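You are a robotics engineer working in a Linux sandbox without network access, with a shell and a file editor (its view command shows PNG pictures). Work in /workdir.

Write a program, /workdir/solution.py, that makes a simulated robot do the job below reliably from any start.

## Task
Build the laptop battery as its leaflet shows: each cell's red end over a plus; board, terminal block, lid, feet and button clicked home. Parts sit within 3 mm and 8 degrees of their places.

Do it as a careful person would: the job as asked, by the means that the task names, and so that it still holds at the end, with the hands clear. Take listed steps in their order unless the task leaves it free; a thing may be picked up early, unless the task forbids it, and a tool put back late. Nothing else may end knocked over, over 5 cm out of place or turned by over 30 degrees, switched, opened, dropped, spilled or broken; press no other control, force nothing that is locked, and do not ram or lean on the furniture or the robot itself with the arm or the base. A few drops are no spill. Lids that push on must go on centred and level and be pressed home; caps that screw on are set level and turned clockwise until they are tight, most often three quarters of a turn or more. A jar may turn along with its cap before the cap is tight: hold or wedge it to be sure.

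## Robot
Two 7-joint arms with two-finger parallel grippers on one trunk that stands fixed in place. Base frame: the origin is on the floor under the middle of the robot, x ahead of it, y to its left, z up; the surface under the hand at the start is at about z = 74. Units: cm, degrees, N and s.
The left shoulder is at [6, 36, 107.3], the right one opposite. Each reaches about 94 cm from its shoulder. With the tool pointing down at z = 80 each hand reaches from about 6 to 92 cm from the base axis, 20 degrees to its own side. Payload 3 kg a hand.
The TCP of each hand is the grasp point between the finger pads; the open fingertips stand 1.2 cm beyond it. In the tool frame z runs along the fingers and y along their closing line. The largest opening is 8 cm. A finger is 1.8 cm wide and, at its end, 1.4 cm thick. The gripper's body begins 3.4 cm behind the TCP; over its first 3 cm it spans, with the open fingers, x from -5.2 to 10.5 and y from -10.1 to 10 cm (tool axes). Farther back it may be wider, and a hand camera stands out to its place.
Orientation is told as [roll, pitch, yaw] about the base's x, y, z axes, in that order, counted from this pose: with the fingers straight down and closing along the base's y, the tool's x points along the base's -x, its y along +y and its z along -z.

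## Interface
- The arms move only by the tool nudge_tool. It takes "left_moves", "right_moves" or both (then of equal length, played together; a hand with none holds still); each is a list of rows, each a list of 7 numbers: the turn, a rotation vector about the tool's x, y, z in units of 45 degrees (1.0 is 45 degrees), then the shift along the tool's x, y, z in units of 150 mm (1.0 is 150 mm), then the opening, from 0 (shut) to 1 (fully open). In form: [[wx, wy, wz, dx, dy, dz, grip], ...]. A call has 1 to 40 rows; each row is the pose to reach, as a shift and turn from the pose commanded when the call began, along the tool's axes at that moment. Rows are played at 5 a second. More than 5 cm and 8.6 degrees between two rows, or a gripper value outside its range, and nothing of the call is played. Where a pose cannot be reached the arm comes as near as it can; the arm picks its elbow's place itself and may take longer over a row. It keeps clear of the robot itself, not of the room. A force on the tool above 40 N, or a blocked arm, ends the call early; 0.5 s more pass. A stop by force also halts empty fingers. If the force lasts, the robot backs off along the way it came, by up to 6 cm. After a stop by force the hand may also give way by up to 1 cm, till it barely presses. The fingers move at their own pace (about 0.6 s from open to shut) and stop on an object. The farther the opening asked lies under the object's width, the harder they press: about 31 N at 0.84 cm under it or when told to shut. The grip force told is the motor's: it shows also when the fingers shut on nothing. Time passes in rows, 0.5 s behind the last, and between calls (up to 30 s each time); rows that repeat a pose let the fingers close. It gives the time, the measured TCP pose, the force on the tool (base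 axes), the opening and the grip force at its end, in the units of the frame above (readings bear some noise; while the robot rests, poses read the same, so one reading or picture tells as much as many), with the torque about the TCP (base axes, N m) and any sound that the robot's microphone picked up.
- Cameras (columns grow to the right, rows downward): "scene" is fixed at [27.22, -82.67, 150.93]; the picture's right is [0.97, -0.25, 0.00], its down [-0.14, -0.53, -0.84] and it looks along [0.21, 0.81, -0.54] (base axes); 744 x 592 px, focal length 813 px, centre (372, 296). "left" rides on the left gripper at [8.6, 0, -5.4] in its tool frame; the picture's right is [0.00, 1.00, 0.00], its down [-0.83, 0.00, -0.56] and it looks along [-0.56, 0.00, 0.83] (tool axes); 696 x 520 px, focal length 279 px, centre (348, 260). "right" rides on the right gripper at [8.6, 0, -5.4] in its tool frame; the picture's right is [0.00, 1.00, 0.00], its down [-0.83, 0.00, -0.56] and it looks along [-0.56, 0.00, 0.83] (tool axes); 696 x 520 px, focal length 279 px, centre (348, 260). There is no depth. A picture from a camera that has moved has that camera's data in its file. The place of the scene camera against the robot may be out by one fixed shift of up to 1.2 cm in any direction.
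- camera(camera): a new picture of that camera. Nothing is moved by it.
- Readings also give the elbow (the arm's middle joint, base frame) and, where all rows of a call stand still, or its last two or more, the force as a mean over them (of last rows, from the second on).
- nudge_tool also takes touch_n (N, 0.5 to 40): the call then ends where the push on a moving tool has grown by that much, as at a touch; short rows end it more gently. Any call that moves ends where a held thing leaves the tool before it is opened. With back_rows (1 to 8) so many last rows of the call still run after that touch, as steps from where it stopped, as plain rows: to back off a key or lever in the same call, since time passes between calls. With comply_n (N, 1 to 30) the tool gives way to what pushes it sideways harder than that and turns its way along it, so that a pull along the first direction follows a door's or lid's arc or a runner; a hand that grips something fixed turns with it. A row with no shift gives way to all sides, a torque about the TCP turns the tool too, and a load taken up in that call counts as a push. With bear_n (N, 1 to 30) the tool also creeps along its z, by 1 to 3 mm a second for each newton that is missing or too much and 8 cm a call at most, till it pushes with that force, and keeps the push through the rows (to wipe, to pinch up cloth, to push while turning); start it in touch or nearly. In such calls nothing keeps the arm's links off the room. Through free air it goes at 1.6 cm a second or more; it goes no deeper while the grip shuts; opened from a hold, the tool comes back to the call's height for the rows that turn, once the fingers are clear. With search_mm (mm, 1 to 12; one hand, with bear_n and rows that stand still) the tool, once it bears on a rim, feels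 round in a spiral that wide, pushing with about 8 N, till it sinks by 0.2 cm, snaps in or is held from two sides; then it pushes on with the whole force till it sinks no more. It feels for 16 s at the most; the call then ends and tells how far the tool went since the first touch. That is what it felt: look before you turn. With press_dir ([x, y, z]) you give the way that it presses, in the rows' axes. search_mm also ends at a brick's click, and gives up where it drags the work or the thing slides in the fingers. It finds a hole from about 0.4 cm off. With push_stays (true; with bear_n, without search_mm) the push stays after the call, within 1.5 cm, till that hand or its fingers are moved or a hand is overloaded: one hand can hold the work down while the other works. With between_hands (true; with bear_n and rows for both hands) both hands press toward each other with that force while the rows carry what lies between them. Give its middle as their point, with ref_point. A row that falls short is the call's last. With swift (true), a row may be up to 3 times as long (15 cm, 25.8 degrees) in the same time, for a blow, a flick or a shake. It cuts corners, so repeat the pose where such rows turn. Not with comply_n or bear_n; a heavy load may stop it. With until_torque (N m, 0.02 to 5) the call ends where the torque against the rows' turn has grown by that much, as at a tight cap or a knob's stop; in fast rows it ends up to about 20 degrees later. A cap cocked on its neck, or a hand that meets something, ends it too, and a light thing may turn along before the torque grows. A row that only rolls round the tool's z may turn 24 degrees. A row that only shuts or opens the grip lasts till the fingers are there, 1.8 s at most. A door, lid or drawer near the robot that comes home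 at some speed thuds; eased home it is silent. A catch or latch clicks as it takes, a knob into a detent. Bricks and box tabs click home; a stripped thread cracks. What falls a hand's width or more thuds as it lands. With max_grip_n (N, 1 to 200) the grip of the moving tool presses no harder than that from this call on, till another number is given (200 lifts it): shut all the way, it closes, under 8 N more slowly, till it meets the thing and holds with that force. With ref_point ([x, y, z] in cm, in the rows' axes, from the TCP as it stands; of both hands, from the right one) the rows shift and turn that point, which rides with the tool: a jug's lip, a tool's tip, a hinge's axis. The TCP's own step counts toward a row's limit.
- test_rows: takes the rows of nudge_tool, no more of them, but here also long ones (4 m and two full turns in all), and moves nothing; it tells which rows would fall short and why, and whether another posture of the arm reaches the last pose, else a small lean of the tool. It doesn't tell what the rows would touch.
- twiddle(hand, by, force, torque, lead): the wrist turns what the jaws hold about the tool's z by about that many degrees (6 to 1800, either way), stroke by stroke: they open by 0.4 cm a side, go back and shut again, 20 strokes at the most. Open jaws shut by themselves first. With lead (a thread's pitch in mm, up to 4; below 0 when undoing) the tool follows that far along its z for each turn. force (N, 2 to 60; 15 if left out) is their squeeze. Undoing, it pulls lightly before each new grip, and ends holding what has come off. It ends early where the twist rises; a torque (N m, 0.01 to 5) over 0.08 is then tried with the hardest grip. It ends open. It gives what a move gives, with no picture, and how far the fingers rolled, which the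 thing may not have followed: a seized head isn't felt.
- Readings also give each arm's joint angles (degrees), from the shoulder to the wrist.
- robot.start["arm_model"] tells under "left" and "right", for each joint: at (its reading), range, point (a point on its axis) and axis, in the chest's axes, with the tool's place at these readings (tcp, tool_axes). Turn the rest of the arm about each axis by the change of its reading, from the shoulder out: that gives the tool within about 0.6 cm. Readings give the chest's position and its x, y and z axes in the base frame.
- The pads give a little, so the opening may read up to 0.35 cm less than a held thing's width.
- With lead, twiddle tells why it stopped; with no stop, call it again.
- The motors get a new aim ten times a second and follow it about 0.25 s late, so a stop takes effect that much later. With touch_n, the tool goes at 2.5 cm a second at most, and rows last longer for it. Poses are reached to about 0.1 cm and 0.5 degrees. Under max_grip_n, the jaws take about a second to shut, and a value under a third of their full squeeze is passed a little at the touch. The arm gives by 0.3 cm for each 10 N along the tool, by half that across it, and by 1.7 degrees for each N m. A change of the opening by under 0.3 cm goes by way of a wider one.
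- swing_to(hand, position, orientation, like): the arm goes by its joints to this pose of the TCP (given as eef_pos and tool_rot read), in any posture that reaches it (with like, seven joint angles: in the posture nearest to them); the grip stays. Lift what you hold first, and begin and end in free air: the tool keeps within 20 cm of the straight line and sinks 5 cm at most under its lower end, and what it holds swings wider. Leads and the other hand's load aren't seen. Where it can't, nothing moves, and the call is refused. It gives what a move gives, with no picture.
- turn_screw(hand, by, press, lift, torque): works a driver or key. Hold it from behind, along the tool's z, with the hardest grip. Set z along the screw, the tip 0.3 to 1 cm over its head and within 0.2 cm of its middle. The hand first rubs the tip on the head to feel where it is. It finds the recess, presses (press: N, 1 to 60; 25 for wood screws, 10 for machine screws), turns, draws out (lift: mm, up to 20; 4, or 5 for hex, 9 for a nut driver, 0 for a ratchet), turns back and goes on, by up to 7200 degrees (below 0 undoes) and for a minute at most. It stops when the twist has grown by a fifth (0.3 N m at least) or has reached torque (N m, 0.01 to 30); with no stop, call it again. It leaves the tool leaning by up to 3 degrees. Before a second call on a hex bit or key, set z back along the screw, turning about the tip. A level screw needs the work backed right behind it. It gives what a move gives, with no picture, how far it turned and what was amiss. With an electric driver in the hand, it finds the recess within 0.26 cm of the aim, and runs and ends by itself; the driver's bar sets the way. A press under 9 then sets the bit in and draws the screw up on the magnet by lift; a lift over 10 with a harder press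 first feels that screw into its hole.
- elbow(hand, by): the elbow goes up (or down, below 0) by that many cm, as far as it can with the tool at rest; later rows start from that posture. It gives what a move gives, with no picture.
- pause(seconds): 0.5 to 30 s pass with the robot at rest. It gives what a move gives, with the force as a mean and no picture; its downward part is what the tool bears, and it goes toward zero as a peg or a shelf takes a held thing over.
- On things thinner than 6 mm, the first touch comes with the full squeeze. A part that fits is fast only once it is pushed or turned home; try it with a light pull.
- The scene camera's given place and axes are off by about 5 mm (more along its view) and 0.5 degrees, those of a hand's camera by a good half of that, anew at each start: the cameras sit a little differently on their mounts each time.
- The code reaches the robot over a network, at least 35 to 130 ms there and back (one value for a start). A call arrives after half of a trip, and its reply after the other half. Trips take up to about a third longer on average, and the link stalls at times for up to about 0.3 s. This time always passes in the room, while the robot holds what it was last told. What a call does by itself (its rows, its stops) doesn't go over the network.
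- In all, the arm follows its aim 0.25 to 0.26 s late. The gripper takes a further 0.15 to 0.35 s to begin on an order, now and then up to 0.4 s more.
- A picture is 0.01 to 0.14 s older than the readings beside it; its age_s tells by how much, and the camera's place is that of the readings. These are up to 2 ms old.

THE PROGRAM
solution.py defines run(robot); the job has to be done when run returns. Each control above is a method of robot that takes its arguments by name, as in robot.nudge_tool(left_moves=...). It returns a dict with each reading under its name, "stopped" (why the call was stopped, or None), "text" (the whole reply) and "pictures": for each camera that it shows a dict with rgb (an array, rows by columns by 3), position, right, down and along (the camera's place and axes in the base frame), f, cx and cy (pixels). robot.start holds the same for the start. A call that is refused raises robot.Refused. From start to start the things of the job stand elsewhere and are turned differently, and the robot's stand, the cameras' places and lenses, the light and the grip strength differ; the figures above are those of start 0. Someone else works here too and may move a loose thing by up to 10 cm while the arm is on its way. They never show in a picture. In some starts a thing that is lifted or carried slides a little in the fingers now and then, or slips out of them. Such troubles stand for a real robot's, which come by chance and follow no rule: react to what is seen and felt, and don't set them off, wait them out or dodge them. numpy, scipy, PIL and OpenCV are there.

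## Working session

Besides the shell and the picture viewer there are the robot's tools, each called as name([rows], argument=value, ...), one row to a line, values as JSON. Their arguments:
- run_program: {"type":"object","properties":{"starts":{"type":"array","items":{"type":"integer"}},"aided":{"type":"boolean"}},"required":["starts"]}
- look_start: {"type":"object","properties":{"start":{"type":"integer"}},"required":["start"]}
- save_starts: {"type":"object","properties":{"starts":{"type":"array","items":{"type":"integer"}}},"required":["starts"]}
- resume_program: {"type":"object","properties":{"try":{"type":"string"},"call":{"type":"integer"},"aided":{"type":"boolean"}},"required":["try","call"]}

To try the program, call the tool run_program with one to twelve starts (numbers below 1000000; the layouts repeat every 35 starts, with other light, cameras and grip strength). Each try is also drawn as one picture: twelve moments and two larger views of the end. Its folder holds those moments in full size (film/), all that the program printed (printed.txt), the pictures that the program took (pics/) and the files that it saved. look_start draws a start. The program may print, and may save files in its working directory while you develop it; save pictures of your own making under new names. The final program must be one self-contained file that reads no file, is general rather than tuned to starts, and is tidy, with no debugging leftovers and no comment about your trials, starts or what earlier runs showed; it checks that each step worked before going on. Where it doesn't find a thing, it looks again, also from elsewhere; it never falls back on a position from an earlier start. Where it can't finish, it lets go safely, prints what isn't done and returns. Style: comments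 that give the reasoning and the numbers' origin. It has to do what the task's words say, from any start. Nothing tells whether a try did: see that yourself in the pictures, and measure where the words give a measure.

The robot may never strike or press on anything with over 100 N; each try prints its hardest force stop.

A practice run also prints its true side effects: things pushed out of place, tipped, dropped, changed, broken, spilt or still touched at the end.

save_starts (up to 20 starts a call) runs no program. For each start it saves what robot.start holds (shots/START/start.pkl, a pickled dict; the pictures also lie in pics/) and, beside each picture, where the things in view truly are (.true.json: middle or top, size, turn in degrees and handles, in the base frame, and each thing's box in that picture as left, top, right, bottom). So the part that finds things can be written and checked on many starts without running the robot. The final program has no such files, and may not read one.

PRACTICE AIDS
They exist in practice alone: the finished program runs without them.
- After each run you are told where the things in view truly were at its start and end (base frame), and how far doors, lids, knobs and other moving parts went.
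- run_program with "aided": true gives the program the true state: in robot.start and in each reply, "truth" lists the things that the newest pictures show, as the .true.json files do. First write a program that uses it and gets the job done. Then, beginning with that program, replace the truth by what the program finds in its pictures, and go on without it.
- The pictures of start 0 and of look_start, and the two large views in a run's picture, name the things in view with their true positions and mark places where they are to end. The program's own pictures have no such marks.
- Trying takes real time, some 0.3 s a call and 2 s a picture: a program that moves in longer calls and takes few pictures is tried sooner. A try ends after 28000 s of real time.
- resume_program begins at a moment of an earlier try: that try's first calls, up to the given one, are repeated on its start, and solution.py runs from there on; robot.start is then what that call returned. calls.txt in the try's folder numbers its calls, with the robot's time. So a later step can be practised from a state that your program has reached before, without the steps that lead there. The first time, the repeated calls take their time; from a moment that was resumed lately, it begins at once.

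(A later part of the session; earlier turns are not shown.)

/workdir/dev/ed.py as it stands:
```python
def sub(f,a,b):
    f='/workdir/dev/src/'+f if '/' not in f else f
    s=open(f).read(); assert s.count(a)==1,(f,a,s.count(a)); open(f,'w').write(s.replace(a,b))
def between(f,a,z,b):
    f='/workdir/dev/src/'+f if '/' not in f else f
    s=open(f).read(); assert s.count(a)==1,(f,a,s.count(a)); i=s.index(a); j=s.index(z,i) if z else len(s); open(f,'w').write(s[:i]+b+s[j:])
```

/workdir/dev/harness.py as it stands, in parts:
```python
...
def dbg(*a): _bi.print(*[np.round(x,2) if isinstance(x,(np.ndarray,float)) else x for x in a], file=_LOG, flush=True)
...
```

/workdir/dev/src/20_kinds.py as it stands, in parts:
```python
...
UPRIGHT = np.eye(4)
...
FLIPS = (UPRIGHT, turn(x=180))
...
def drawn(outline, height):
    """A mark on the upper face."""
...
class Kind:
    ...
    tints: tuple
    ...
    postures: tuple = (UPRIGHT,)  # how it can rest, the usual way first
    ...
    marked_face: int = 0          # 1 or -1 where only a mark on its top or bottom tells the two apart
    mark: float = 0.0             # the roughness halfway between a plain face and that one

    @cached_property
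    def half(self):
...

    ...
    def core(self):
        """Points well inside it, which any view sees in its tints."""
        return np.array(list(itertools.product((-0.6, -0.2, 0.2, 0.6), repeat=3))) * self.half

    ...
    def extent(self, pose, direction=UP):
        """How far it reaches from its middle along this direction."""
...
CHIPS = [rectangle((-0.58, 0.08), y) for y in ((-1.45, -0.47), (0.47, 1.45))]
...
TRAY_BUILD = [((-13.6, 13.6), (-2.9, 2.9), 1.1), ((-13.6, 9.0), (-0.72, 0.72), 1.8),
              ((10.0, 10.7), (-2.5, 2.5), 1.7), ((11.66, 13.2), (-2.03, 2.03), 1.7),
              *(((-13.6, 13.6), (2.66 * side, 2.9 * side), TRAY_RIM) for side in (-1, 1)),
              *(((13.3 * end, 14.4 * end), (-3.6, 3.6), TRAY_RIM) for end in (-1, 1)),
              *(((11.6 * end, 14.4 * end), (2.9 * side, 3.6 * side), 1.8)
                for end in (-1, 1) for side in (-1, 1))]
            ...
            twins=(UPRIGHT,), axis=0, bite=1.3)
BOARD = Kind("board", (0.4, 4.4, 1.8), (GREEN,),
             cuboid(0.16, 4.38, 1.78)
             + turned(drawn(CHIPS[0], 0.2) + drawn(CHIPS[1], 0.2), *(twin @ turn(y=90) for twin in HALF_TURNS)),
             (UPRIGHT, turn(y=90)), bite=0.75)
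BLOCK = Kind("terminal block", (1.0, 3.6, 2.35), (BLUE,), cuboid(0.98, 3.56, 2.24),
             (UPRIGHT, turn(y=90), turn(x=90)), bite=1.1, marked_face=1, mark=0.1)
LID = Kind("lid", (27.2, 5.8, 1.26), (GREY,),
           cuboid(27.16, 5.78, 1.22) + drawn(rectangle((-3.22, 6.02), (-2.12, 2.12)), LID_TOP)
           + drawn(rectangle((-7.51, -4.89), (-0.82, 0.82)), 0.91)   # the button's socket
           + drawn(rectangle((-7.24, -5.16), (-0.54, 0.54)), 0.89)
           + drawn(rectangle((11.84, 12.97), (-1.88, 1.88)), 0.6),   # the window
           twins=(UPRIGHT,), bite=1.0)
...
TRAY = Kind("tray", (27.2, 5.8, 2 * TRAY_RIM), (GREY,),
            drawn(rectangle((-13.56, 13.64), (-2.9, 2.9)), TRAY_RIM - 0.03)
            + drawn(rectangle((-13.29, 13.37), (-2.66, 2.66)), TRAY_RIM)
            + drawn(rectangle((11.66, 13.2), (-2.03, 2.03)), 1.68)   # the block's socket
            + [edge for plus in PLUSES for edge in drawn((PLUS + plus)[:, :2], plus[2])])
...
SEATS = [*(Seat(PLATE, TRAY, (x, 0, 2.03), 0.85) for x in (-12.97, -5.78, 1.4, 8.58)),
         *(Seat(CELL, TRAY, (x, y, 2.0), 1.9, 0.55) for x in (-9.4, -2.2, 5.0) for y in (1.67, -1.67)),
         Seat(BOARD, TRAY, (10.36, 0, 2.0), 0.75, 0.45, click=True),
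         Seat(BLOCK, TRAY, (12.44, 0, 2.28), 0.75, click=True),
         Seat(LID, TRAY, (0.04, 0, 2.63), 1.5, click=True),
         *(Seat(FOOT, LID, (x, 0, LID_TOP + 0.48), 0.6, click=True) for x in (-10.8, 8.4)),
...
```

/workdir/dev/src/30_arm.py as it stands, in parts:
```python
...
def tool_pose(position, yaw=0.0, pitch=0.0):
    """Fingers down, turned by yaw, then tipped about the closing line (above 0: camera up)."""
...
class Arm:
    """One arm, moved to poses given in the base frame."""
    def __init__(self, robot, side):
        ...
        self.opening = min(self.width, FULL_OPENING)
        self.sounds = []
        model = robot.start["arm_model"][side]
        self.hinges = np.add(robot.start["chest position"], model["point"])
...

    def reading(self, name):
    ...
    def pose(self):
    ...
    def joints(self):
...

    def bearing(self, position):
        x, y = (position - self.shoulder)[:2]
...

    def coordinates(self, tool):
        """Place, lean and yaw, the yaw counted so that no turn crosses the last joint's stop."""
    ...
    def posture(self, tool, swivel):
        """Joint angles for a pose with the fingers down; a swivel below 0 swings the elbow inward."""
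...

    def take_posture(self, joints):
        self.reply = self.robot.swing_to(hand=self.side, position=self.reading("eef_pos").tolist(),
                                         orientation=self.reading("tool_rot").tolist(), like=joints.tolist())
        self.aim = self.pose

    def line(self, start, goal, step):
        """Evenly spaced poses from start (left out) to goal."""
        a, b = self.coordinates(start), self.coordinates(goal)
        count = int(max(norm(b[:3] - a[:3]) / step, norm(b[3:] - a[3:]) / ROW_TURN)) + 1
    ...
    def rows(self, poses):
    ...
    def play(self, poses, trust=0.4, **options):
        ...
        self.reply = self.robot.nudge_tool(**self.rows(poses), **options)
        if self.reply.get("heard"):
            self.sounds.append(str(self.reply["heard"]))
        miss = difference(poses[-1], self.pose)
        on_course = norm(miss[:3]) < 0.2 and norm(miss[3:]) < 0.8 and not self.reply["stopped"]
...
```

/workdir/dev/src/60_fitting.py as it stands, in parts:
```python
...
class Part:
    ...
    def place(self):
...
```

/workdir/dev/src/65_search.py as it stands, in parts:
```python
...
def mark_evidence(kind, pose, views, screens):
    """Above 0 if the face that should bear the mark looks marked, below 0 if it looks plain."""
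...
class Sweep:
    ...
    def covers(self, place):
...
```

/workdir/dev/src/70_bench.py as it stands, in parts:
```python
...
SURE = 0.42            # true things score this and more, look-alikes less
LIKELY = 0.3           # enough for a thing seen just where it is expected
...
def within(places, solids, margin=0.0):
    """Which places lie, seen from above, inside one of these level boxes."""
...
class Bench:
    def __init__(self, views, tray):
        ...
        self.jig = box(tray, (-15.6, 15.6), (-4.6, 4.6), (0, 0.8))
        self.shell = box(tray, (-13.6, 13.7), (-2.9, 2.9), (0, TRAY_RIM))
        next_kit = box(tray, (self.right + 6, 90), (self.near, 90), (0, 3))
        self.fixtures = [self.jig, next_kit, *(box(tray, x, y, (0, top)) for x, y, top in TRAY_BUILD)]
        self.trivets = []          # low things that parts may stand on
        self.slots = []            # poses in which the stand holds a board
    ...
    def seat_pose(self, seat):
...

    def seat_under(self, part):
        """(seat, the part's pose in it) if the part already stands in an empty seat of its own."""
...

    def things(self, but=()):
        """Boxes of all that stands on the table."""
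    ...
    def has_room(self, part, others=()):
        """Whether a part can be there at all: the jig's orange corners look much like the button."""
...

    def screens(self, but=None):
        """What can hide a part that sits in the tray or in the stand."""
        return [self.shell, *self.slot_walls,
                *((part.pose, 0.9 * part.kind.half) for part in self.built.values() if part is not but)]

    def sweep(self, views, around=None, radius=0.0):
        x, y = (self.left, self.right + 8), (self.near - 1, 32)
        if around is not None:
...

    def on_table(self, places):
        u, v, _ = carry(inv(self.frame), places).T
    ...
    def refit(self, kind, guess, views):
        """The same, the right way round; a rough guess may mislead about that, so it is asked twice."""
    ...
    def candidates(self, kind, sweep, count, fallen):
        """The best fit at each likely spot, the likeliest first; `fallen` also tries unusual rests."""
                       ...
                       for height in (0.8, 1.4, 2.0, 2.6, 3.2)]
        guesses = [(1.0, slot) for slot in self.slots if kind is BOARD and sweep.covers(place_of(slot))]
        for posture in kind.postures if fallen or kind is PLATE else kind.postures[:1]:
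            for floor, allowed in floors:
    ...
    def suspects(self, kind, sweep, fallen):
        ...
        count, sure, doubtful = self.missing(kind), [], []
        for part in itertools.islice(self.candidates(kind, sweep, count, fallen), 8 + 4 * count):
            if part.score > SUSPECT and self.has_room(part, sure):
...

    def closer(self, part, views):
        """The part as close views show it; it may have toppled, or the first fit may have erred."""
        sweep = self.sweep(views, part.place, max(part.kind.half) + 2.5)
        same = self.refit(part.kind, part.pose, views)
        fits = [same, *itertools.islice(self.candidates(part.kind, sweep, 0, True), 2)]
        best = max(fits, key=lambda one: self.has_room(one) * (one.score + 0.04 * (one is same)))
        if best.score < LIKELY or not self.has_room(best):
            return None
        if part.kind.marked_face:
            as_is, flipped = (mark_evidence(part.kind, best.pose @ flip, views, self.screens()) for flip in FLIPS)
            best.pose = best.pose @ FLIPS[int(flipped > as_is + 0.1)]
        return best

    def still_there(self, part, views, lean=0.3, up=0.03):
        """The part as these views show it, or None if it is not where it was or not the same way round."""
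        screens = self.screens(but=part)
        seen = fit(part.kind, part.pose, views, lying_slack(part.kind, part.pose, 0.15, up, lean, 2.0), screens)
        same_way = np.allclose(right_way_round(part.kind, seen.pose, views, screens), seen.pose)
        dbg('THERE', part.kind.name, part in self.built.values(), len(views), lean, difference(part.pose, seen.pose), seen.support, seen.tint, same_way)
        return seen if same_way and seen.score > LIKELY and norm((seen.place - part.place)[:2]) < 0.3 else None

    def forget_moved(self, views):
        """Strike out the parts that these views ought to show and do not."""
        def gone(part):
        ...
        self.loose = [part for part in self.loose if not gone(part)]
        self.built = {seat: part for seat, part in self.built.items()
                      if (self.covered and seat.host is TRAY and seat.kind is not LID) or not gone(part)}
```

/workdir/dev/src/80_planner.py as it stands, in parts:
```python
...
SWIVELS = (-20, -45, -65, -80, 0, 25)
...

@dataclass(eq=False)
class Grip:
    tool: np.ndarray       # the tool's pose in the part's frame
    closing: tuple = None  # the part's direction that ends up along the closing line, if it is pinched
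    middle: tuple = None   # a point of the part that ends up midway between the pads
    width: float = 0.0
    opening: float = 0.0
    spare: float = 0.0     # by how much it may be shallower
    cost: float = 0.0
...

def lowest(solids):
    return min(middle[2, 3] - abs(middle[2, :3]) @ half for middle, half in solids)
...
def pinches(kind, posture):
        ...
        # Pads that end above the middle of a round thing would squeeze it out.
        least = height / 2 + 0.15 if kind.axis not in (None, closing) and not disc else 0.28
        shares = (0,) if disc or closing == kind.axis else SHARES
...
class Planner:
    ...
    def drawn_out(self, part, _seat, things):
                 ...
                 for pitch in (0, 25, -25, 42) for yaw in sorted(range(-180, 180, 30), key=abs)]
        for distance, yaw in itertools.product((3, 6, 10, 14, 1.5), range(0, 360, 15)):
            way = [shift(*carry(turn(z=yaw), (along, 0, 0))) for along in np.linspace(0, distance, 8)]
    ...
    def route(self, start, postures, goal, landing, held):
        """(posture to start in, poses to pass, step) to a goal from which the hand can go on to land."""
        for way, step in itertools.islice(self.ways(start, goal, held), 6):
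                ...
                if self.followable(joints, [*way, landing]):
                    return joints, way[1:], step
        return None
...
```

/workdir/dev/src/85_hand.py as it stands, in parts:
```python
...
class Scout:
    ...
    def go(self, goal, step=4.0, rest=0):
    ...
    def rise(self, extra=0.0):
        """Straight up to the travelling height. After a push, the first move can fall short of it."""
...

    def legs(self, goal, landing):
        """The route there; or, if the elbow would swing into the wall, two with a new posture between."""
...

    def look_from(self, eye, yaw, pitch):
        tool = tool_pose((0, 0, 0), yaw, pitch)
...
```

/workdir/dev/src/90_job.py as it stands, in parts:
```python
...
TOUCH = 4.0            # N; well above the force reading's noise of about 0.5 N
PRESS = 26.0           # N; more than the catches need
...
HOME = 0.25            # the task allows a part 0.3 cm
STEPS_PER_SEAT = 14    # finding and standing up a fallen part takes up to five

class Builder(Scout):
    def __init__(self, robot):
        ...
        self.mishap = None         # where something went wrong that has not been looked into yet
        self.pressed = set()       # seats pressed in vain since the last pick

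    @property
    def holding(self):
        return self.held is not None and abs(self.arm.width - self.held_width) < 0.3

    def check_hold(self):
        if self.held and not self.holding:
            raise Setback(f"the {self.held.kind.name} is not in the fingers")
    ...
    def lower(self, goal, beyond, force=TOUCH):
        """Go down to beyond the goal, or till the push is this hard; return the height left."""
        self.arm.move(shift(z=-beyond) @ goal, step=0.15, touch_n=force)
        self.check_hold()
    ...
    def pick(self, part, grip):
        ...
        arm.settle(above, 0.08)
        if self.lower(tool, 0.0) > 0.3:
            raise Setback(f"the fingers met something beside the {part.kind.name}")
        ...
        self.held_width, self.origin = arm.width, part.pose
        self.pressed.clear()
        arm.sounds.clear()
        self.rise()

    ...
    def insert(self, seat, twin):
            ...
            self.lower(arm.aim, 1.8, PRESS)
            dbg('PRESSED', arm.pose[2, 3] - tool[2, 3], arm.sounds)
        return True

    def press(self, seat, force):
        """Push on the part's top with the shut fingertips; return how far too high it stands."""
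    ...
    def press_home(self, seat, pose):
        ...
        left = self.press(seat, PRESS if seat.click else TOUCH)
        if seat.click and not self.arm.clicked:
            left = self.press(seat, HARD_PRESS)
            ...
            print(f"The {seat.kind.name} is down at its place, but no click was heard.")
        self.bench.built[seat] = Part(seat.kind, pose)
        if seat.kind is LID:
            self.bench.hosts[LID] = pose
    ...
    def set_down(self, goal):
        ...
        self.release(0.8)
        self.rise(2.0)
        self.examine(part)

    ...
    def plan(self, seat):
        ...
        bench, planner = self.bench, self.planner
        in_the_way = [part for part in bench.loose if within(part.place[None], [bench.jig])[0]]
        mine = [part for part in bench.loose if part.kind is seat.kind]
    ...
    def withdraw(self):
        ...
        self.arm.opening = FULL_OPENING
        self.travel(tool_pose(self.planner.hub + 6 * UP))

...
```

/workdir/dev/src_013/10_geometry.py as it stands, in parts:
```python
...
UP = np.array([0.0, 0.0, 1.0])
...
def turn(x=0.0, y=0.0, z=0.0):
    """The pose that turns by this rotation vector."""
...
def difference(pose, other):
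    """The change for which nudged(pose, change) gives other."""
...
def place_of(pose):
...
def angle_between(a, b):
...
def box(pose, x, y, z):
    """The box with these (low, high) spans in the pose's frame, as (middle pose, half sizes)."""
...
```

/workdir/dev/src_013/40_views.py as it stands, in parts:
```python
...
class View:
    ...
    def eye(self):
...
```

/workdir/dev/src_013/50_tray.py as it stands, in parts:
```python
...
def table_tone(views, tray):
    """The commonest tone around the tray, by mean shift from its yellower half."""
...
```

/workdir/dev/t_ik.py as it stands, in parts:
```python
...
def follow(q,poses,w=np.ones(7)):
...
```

View /workdir/out/a.png

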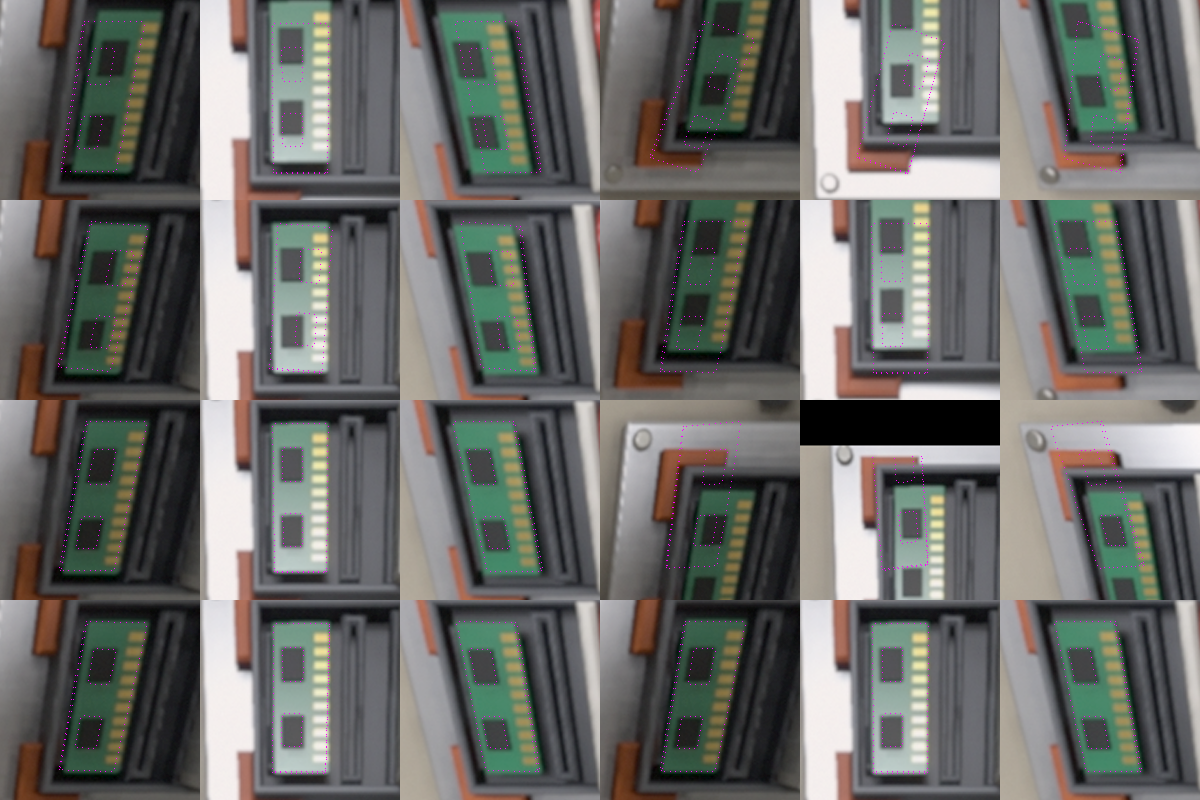

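```bash
cd /workdir && cat > /tmp/e.py <<'E'
exec(open('/workdir/dev/ed.py').read())
between('70_bench.py','        self.shell = box(','        self.trivets = []','''        self.shell = [box(tray, x, y, (0, top)) for x, y, top in TRAY_BUILD]
        next_kit = box(tray, (self.right + 6, 90), (self.near, 90), (0, 3))
        self.fixtures = [self.jig, next_kit, *self.shell]
''')
between('70_bench.py','    def screens(self, but=None):','    def sweep(','''    def screens(self, but=None):
        """What can hide a part in the tray or in the stand; the tray's depths are too dark to count."""
        depths = box(self.frame, (-13.6, 13.6), (-2.9, 2.9), (0, 1.45))
        return [depths, *self.shell, *self.slot_walls,
                *((part.pose, 0.9 * part.kind.half) for part in self.built.values() if part is not but)]

''')
between('70_bench.py','    def closer(self, part, views):','    def still_there(','''    def closer(self, part, views):
        """The part as close views show it; it may have toppled or lean, or the first fit may have erred."""
        def worth(one):
            return self.has_room(one) * (one.score + 0.04 * (one is same))

        kind = part.kind
        sweep = self.sweep(views, part.place, max(kind.half) + 2.5)
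        same = self.refit(kind, part.pose, views)
        best = max([same, *itertools.islice(self.candidates(kind, sweep, 0, True), 2)], key=worth)
        if len(kind.postures) > 1:
            same, lengthwise = best, np.eye(3)[np.argmax(kind.size)]
            best = max([same, *(self.refit(kind, same.pose @ turn(*roll * lengthwise), views)
                                for roll in (-45, -22, 22, 45))], key=worth)
        # The tray is so full of edges that almost anything fits there a little.
        if worth(best) < (SURE if self.on_jig(best) else LIKELY):
            return None
        if kind.marked_face:
            as_is, flipped = (mark_evidence(kind, best.pose @ flip, views, self.screens()) for flip in FLIPS)
            best.pose = best.pose @ FLIPS[int(flipped > as_is + 0.1)]
        return best

''')
sub('70_bench.py','''    def on_table(self, places):''','''    def on_jig(self, part):
        return within(part.place[None], [self.jig])[0]

    def on_table(self, places):''')
sub('90_job.py','in_the_way = [part for part in bench.loose if within(part.place[None], [bench.jig])[0]]','in_the_way = list(filter(bench.on_jig, bench.loose))')

# posture change
between('30_arm.py','    def take_posture(self, joints):','    def line(','''    def take_posture(self, joints):
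        """Swing towards these joint angles, 1 cm higher. The robot takes the nearest of a few
        postures, and at another place it has other ones to choose from."""
        self.reply = self.robot.swing_to(hand=self.side, position=(self.reading("eef_pos") + UP).tolist(),
                                         orientation=self.reading("tool_rot").tolist(), like=joints.tolist())
        self.aim = self.pose

''')
between('85_hand.py','    def legs(self, goal, landing):','    def look_from(','''    def follow(self, goal, landing):
        """Go there from the arm's present posture; return whether there was a way."""
        route = self.planner.route(self.arm.aim, [self.arm.joints], goal, landing, self.held)
        for tool in route.way if route else ():
            self.go(tool, route.step, rest=2 if tool is goal else 0)
        return route is not None

    def travel(self, goal, landing=None):
        """Go there around the wall and the leaflet; return whether there was a way.

        Where the elbow would swing into the wall, the arm first changes its posture at the hub.
        """
        arm, landing = self.arm, goal if landing is None else landing
        self.rise()
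        if self.follow(goal, landing):
            return True
        now, then = (arm.coordinates(tool)[6] for tool in (arm.aim, goal))
        for yaw in (now, (now + then) / 2):
            hub = tool_pose(self.planner.hub, yaw)
            postures = [arm.posture(hub, swivel) for swivel in SWIVELS]
            onward = self.planner.route(hub, postures, goal, landing, self.held)
            for _ in range(4 if onward and self.follow(hub, hub) else 0):
                arm.take_posture(onward.joints)
                if self.follow(goal, landing):
                    return True
        return False

''')
sub('80_planner.py','''def lowest(solids):''','''@dataclass
class Route:
    joints: np.ndarray     # the posture to start in
    way: list              # the poses to pass
    step: float            # the length of a row


def lowest(solids):''')
sub('80_planner.py','''        """(posture to start in, poses to pass, step) to a goal from which the hand can go on to land."""''','''        """A route, from one of these postures, to a goal from which the hand can go on to land."""''')
sub('80_planner.py','return joints, way[1:], step','return Route(joints, way[1:], step)')
sub('80_planner.py','itertools.product((3, 6, 10, 14, 1.5), range(0, 360, 15))','itertools.product((6, 10, 3, 14, 1.5), range(0, 360, 15))')
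sub('80_planner.py','and not disc else 0.28','and not disc else min(0.28, height / 2)')

# job
sub('90_job.py','STEPS_PER_SEAT = 14    # finding and standing up a fallen part takes up to five','STEPS_PER_SEAT = 20    # finding, drawing out and standing up a fallen part can take eight')
sub('90_job.py','step=0.15, touch_n=force)','step=0.1, touch_n=force)')
sub('90_job.py','''        if self.lower(tool, 0.0) > 0.3:''','''        thin = part.kind.extent(part.pose) < 0.3  # then the fingertips feel for what it lies on
        if self.lower(tool, 0.2 if thin else 0.0, TOUCH / 2 if thin else TOUCH) > 0.3:''')
sub('90_job.py','''            dbg('PRESSED', arm.pose[2, 3] - tool[2, 3], arm.sounds)
        return True
''','''            dbg('PRESSED', place_of(arm.pose) - place_of(tool), arm.sounds)
            # Without a click and off the aim, it has sunk into a gap beside its socket.
            return arm.clicked or norm((place_of(arm.pose) - place_of(tool))[:2]) < 0.2
        return True
''')
sub('90_job.py','''        self.travel(tool_pose(self.planner.hub + 6 * UP))''','''        if not self.travel(self.arm.first_pose):
            self.travel(tool_pose(self.planner.hub + 6 * UP))''')
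E
python /tmp/e.py; sed -i 's/^        sw=b.sweep.*//; s/^        c=list(itertools.*/        c=[q for q in [b.closer(Part(BOARD,shift(*p)@turn(z=-90 if p[1]<5 else 0)@turn(y=90)),V)] if q]/' dev/t_board.py;  OMP_NUM_THREADS=1 python dev/t_board.py | sed 's/np.float[0-9]*//g; s/array//g; s/np\.//g'
```

```text
74 [48.92  4.24 75.96] [(([48.89,  4.07, 75.69]), ([ 0.  , -0.79,  0.62]), (0.56), (0.58), True_)]
79 [47.32 -1.55 75.98] [(([48.7 ,  3.4 , 75.79]), ([ 0.  , -1.  , -0.04]), (0.55), (0.48), True_)]
86 [46.77  9.26 77.03] 
90 [48.59  3.47 75.98] [(([48.68,  3.43, 75.8 ]), ([-0., -1.,  0.]), (0.54), (0.39), True_)]
108 [50.13 19.64 77.  ] 
112 [45.52 20.13 77.11] 
116 [45.88 20.68 77.34] 
134 [49.97 26.14 77.16] 
142 [47.05 18.75 77.36] 
146 [50.   18.89 77.95] 
150 [47.01 12.36 77.74] 
168 [50.16 11.76 77.26] 
176 [48.71  3.49 75.89] [(([48.68,  3.43, 75.8 ]), ([ 0., -1., -0.]), (0.51), (0.4), True_)]
192 [45.79 10.5  78.32] 
208 [48.74  3.47 75.83] [(([48.68,  3.43, 75.81]), ([-0., -1., -0.]), (0.54), (0.41), True_)]
215 [46.85 16.45 77.12] 
231 [48.74  3.41 75.87] [(([48.69,  3.43, 75.8 ]), ([ 0.  , -1.  , -0.01]), (0.55), (0.41), True_)]
239 [50.07 16.55 77.24] 
255 [48.69  3.47 75.85] [(([48.67,  3.44, 75.77]), ([-0.  , -1.  , -0.01]), (0.55), (0.4), True_)]
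271 [45.88 24.96 77.54] 
275 [49.9  10.74 77.44] 
279 [45.94 10.45 77.38] 
```

View /workdir/out/a.png

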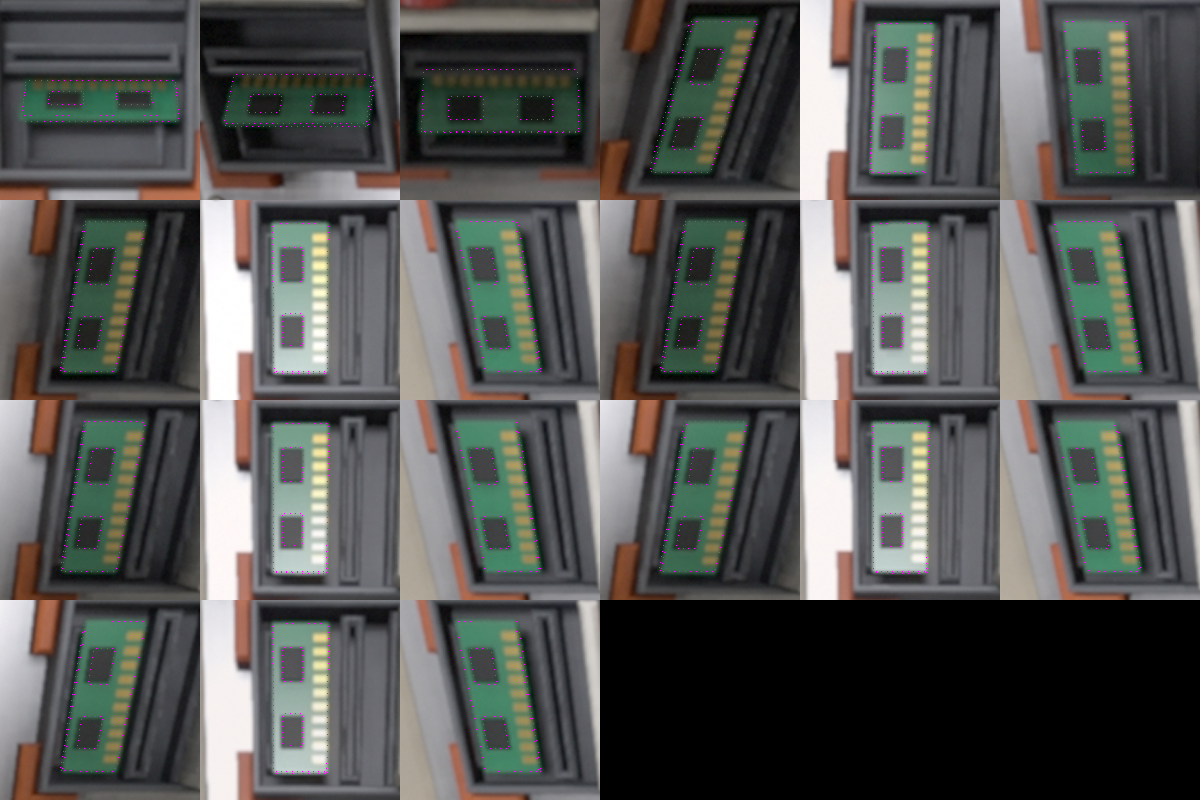

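```bash
cd /workdir && cat > /tmp/e.py <<'E'
exec(open('/workdir/dev/ed.py').read())
sub('20_kinds.py','Kind("board", (0.4, 4.4, 1.8)','Kind("board", (0.2, 4.4, 1.8)')
sub('20_kinds.py','drawn(CHIPS[0], 0.2) + drawn(CHIPS[1], 0.2)','drawn(CHIPS[0], 0.09) + drawn(CHIPS[1], 0.09)')
sub('20_kinds.py','(UPRIGHT, turn(y=90)), bite=0.75)','(UPRIGHT, turn(y=90)), bite=0.75, tinted_at=(-0.8, 0.0, 0.8))')
sub('20_kinds.py','''face and that one
''','''face and that one
    tinted_at: tuple = (-0.6, -0.2, 0.2, 0.6)  # shares of its half sizes where its tints are looked for
''')
sub('20_kinds.py','itertools.product((-0.6, -0.2, 0.2, 0.6), repeat=3)','itertools.product(self.tinted_at, repeat=3)')
sub('70_bench.py','''        guesses = [(1.0, slot) for slot in self.slots if kind is BOARD and sweep.covers(place_of(slot))]
''','''        berths = [*(self.slots if kind is BOARD else ()), *map(self.seat_pose, self.empty_seats(kind) * fallen)]
        guesses = [(0.35, pose) for pose in berths if sweep.covers(place_of(pose))]
''')
between('70_bench.py','    def seat_under(self, part):','    def things(','''    def empty_seats(self, kind):
        return [seat for seat in SEATS if seat.kind is kind and seat.host in self.hosts and seat not in self.built]

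    def uncovered(self, seat):
        return not self.covered or seat.host is LID or seat.kind in (LID, BLOCK)

    def seat_under(self, part):
        """(seat, the part's pose in it) if the part already stands in an empty seat of its own."""
        for seat, twin in itertools.product(self.empty_seats(part.kind), part.kind.twins):
            pose = self.seat_pose(seat) @ twin
            miss = difference(pose, part.pose)
            askew = norm(miss[3:])
            if part.kind.axis is not None:
                askew = angle_between(pose[:3, part.kind.axis], part.pose[:3, part.kind.axis])
            if norm(miss[:2]) < 0.3 and abs(miss[2]) < seat.entry and askew < 10:
                return seat, pose
        return None

''')
sub('70_bench.py','''        self.built = {seat: part for seat, part in self.built.items()
                      if (self.covered and seat.host is TRAY and seat.kind is not LID) or not gone(part)}''','''        self.built = {seat: part for seat, part in self.built.items()
                      if (self.covered and seat.host is TRAY and seat.kind is not LID) or not gone(part)}''')
sub('70_bench.py','''    def uncovered(self, seat):
        return not self.covered or seat.host is LID or seat.kind in (LID, BLOCK)
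''','''    def uncovered(self, seat):
        return not self.covered or LID in (seat.host, seat.kind)
''')
sub('70_bench.py','''items()
                      if (self.covered and seat.host is TRAY and seat.kind is not LID) or not gone(part)}''','''items() if not (self.uncovered(seat) and gone(part))}''')
sub('70_bench.py','self.candidates(kind, sweep, 0, True), 2)','self.candidates(kind, sweep, 0, True), 3)')
sub('70_bench.py','fallen), 8 + 4 * count)','fallen), 12 + 4 * count)')

sub('30_arm.py','        self.sounds = []\n','        self.catches = 0           # how many were heard to snap in, less those that popped out again\n')
between('30_arm.py','    @property\n    def clicked(self):','    def bearing(','')
sub('30_arm.py','''        if self.reply.get("heard"):
            self.sounds.append(str(self.reply["heard"]))
''','''        heard = str(self.reply.get("heard"))
        self.catches += heard.count("snap") - heard.count("pop")
''')
f='/workdir/dev/src/90_job.py'; s=open(f).read()
s=s.replace('self.arm.clicked','self.clicked').replace('arm.clicked','self.clicked').replace('        arm.sounds.clear()\n','').replace('arm.sounds','arm.catches'); open(f,'w').write(s)
sub('90_job.py','''since the last pick

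''','''since the last pick
        self.catches = 0           # the count of catches that held before this part

    @property
    def clicked(self):
        return self.arm.catches > self.catches

''')
sub('90_job.py','''        self.pressed.clear()
''','''        self.pressed.clear()
        self.catches = arm.catches
''')
sub('90_job.py','''        self.bench.built[seat] = Part(seat.kind, pose)
''','''        self.bench.built[seat], self.catches = Part(seat.kind, pose), self.arm.catches
''')
sub('90_job.py','return self.held is not None and abs(self.arm.width - self.held_width) < 0.3','return self.held is not None and abs(self.arm.width - self.held_width) < min(0.3, 0.75 * self.held_width)')
sub('90_job.py','''        self.rise(2.0)
        bench.forget_moved(''','''        clicking = [seat for seat in bench.built if seat.click]
        if self.arm.catches < len(clicking):  # one of them has popped out again
            for seat in filter(bench.uncovered, clicking):
                self.press(seat, PRESS)
        self.rise(2.0)
        bench.forget_moved(''')
E
python /tmp/e.py; cat > dev/inject.py <<'E'


# ---- practice only: lets parts fall on purpose to exercise the recovery ----
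_INJ = dict(rng=None, left=None, dropped={})
_P = {'contact plate': 0.25, 'cell': 0.2, 'board': 0.5, 'terminal block': 0.5, 'lid': 0.4, 'foot': 0.3, 'button': 0.5}
_pick, _play, _head = Builder.pick, Arm.play, Builder.head_for
def _ipick(self, part, grip):
    if _INJ['rng'] is None: _INJ['rng'] = np.random.default_rng(int(abs(self.camera.table_tone[0]) * 1e6) % 100000)
    r = _INJ['rng']; _INJ['left'] = None
    _pick(self, part, grip)
    if r.random() < _P[part.kind.name] * 0.3 ** _INJ['dropped'].get(part.kind.name, 0): _INJ['left'] = (part.kind.name, r.random())
def _iplay(self, poses, trust=0.4, **options):
    if _INJ['left'] is None or options or self.opening > 0: return _play(self, poses, trust, **options)
    name, share = _INJ['left']; _INJ['left'] = None
    _INJ['dropped'][name] = _INJ['dropped'].get(name, 0) + 1
    k = int(share * (len(poses) - 2)); rows = self.rows(poses[:k + 1])['left_moves']
    rows += [list(rows[-1])]
    for row in rows[-3:]: row[6] = min(1.0, (self.width + 0.6) / 8)
    dbg('INJECT', name, share)
    self.robot.nudge_tool(left_moves=rows)
    self.reply = self.robot.nudge_tool(left_moves=[[0.0] * 7] * 2)
    self.aim = self.pose
    return 'the held thing left the tool'
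Builder.pick, Arm.play = _ipick, _iplay
E
./mk; OMP_NUM_THREADS=1 python dev/t_board.py | sed 's/np.float[0-9]*//g; s/array//g; s/np\.//g' | grep True
```

```text
79 [47.32 -1.55 75.98] [(([48.69,  3.41, 75.83]), ([ 0.  , -1.  , -0.03]), (0.56), (0.59), True_)]
90 [48.59  3.47 75.98] [(([48.68,  3.43, 75.83]), ([-0.  , -1.  ,  0.01]), (0.54), (0.48), True_)]
168 [50.16 11.76 77.26] [(([46.16, 10.89, 76.87]), ([0.2 , 0.02, 0.98]), (0.43), (0.46), True_)]
176 [48.71  3.49 75.89] [(([48.68,  3.43, 75.82]), ([-0., -1.,  0.]), (0.52), (0.48), True_)]
208 [48.74  3.47 75.83] [(([48.68,  3.43, 75.82]), ([-0., -1., -0.]), (0.54), (0.47), True_)]
231 [48.74  3.41 75.87] [(([48.69,  3.43, 75.82]), ([ 0., -1., -0.]), (0.55), (0.47), True_)]
255 [48.69  3.47 75.85] [(([48.67,  3.44, 75.79]), ([-0., -1., -0.]), (0.55), (0.46), True_)]
275 [49.9  10.74 77.44] [(([46.21, 10.93, 77.24]), ([0.2 , 0.03, 0.98]), (0.44), (0.47), True_)]
```

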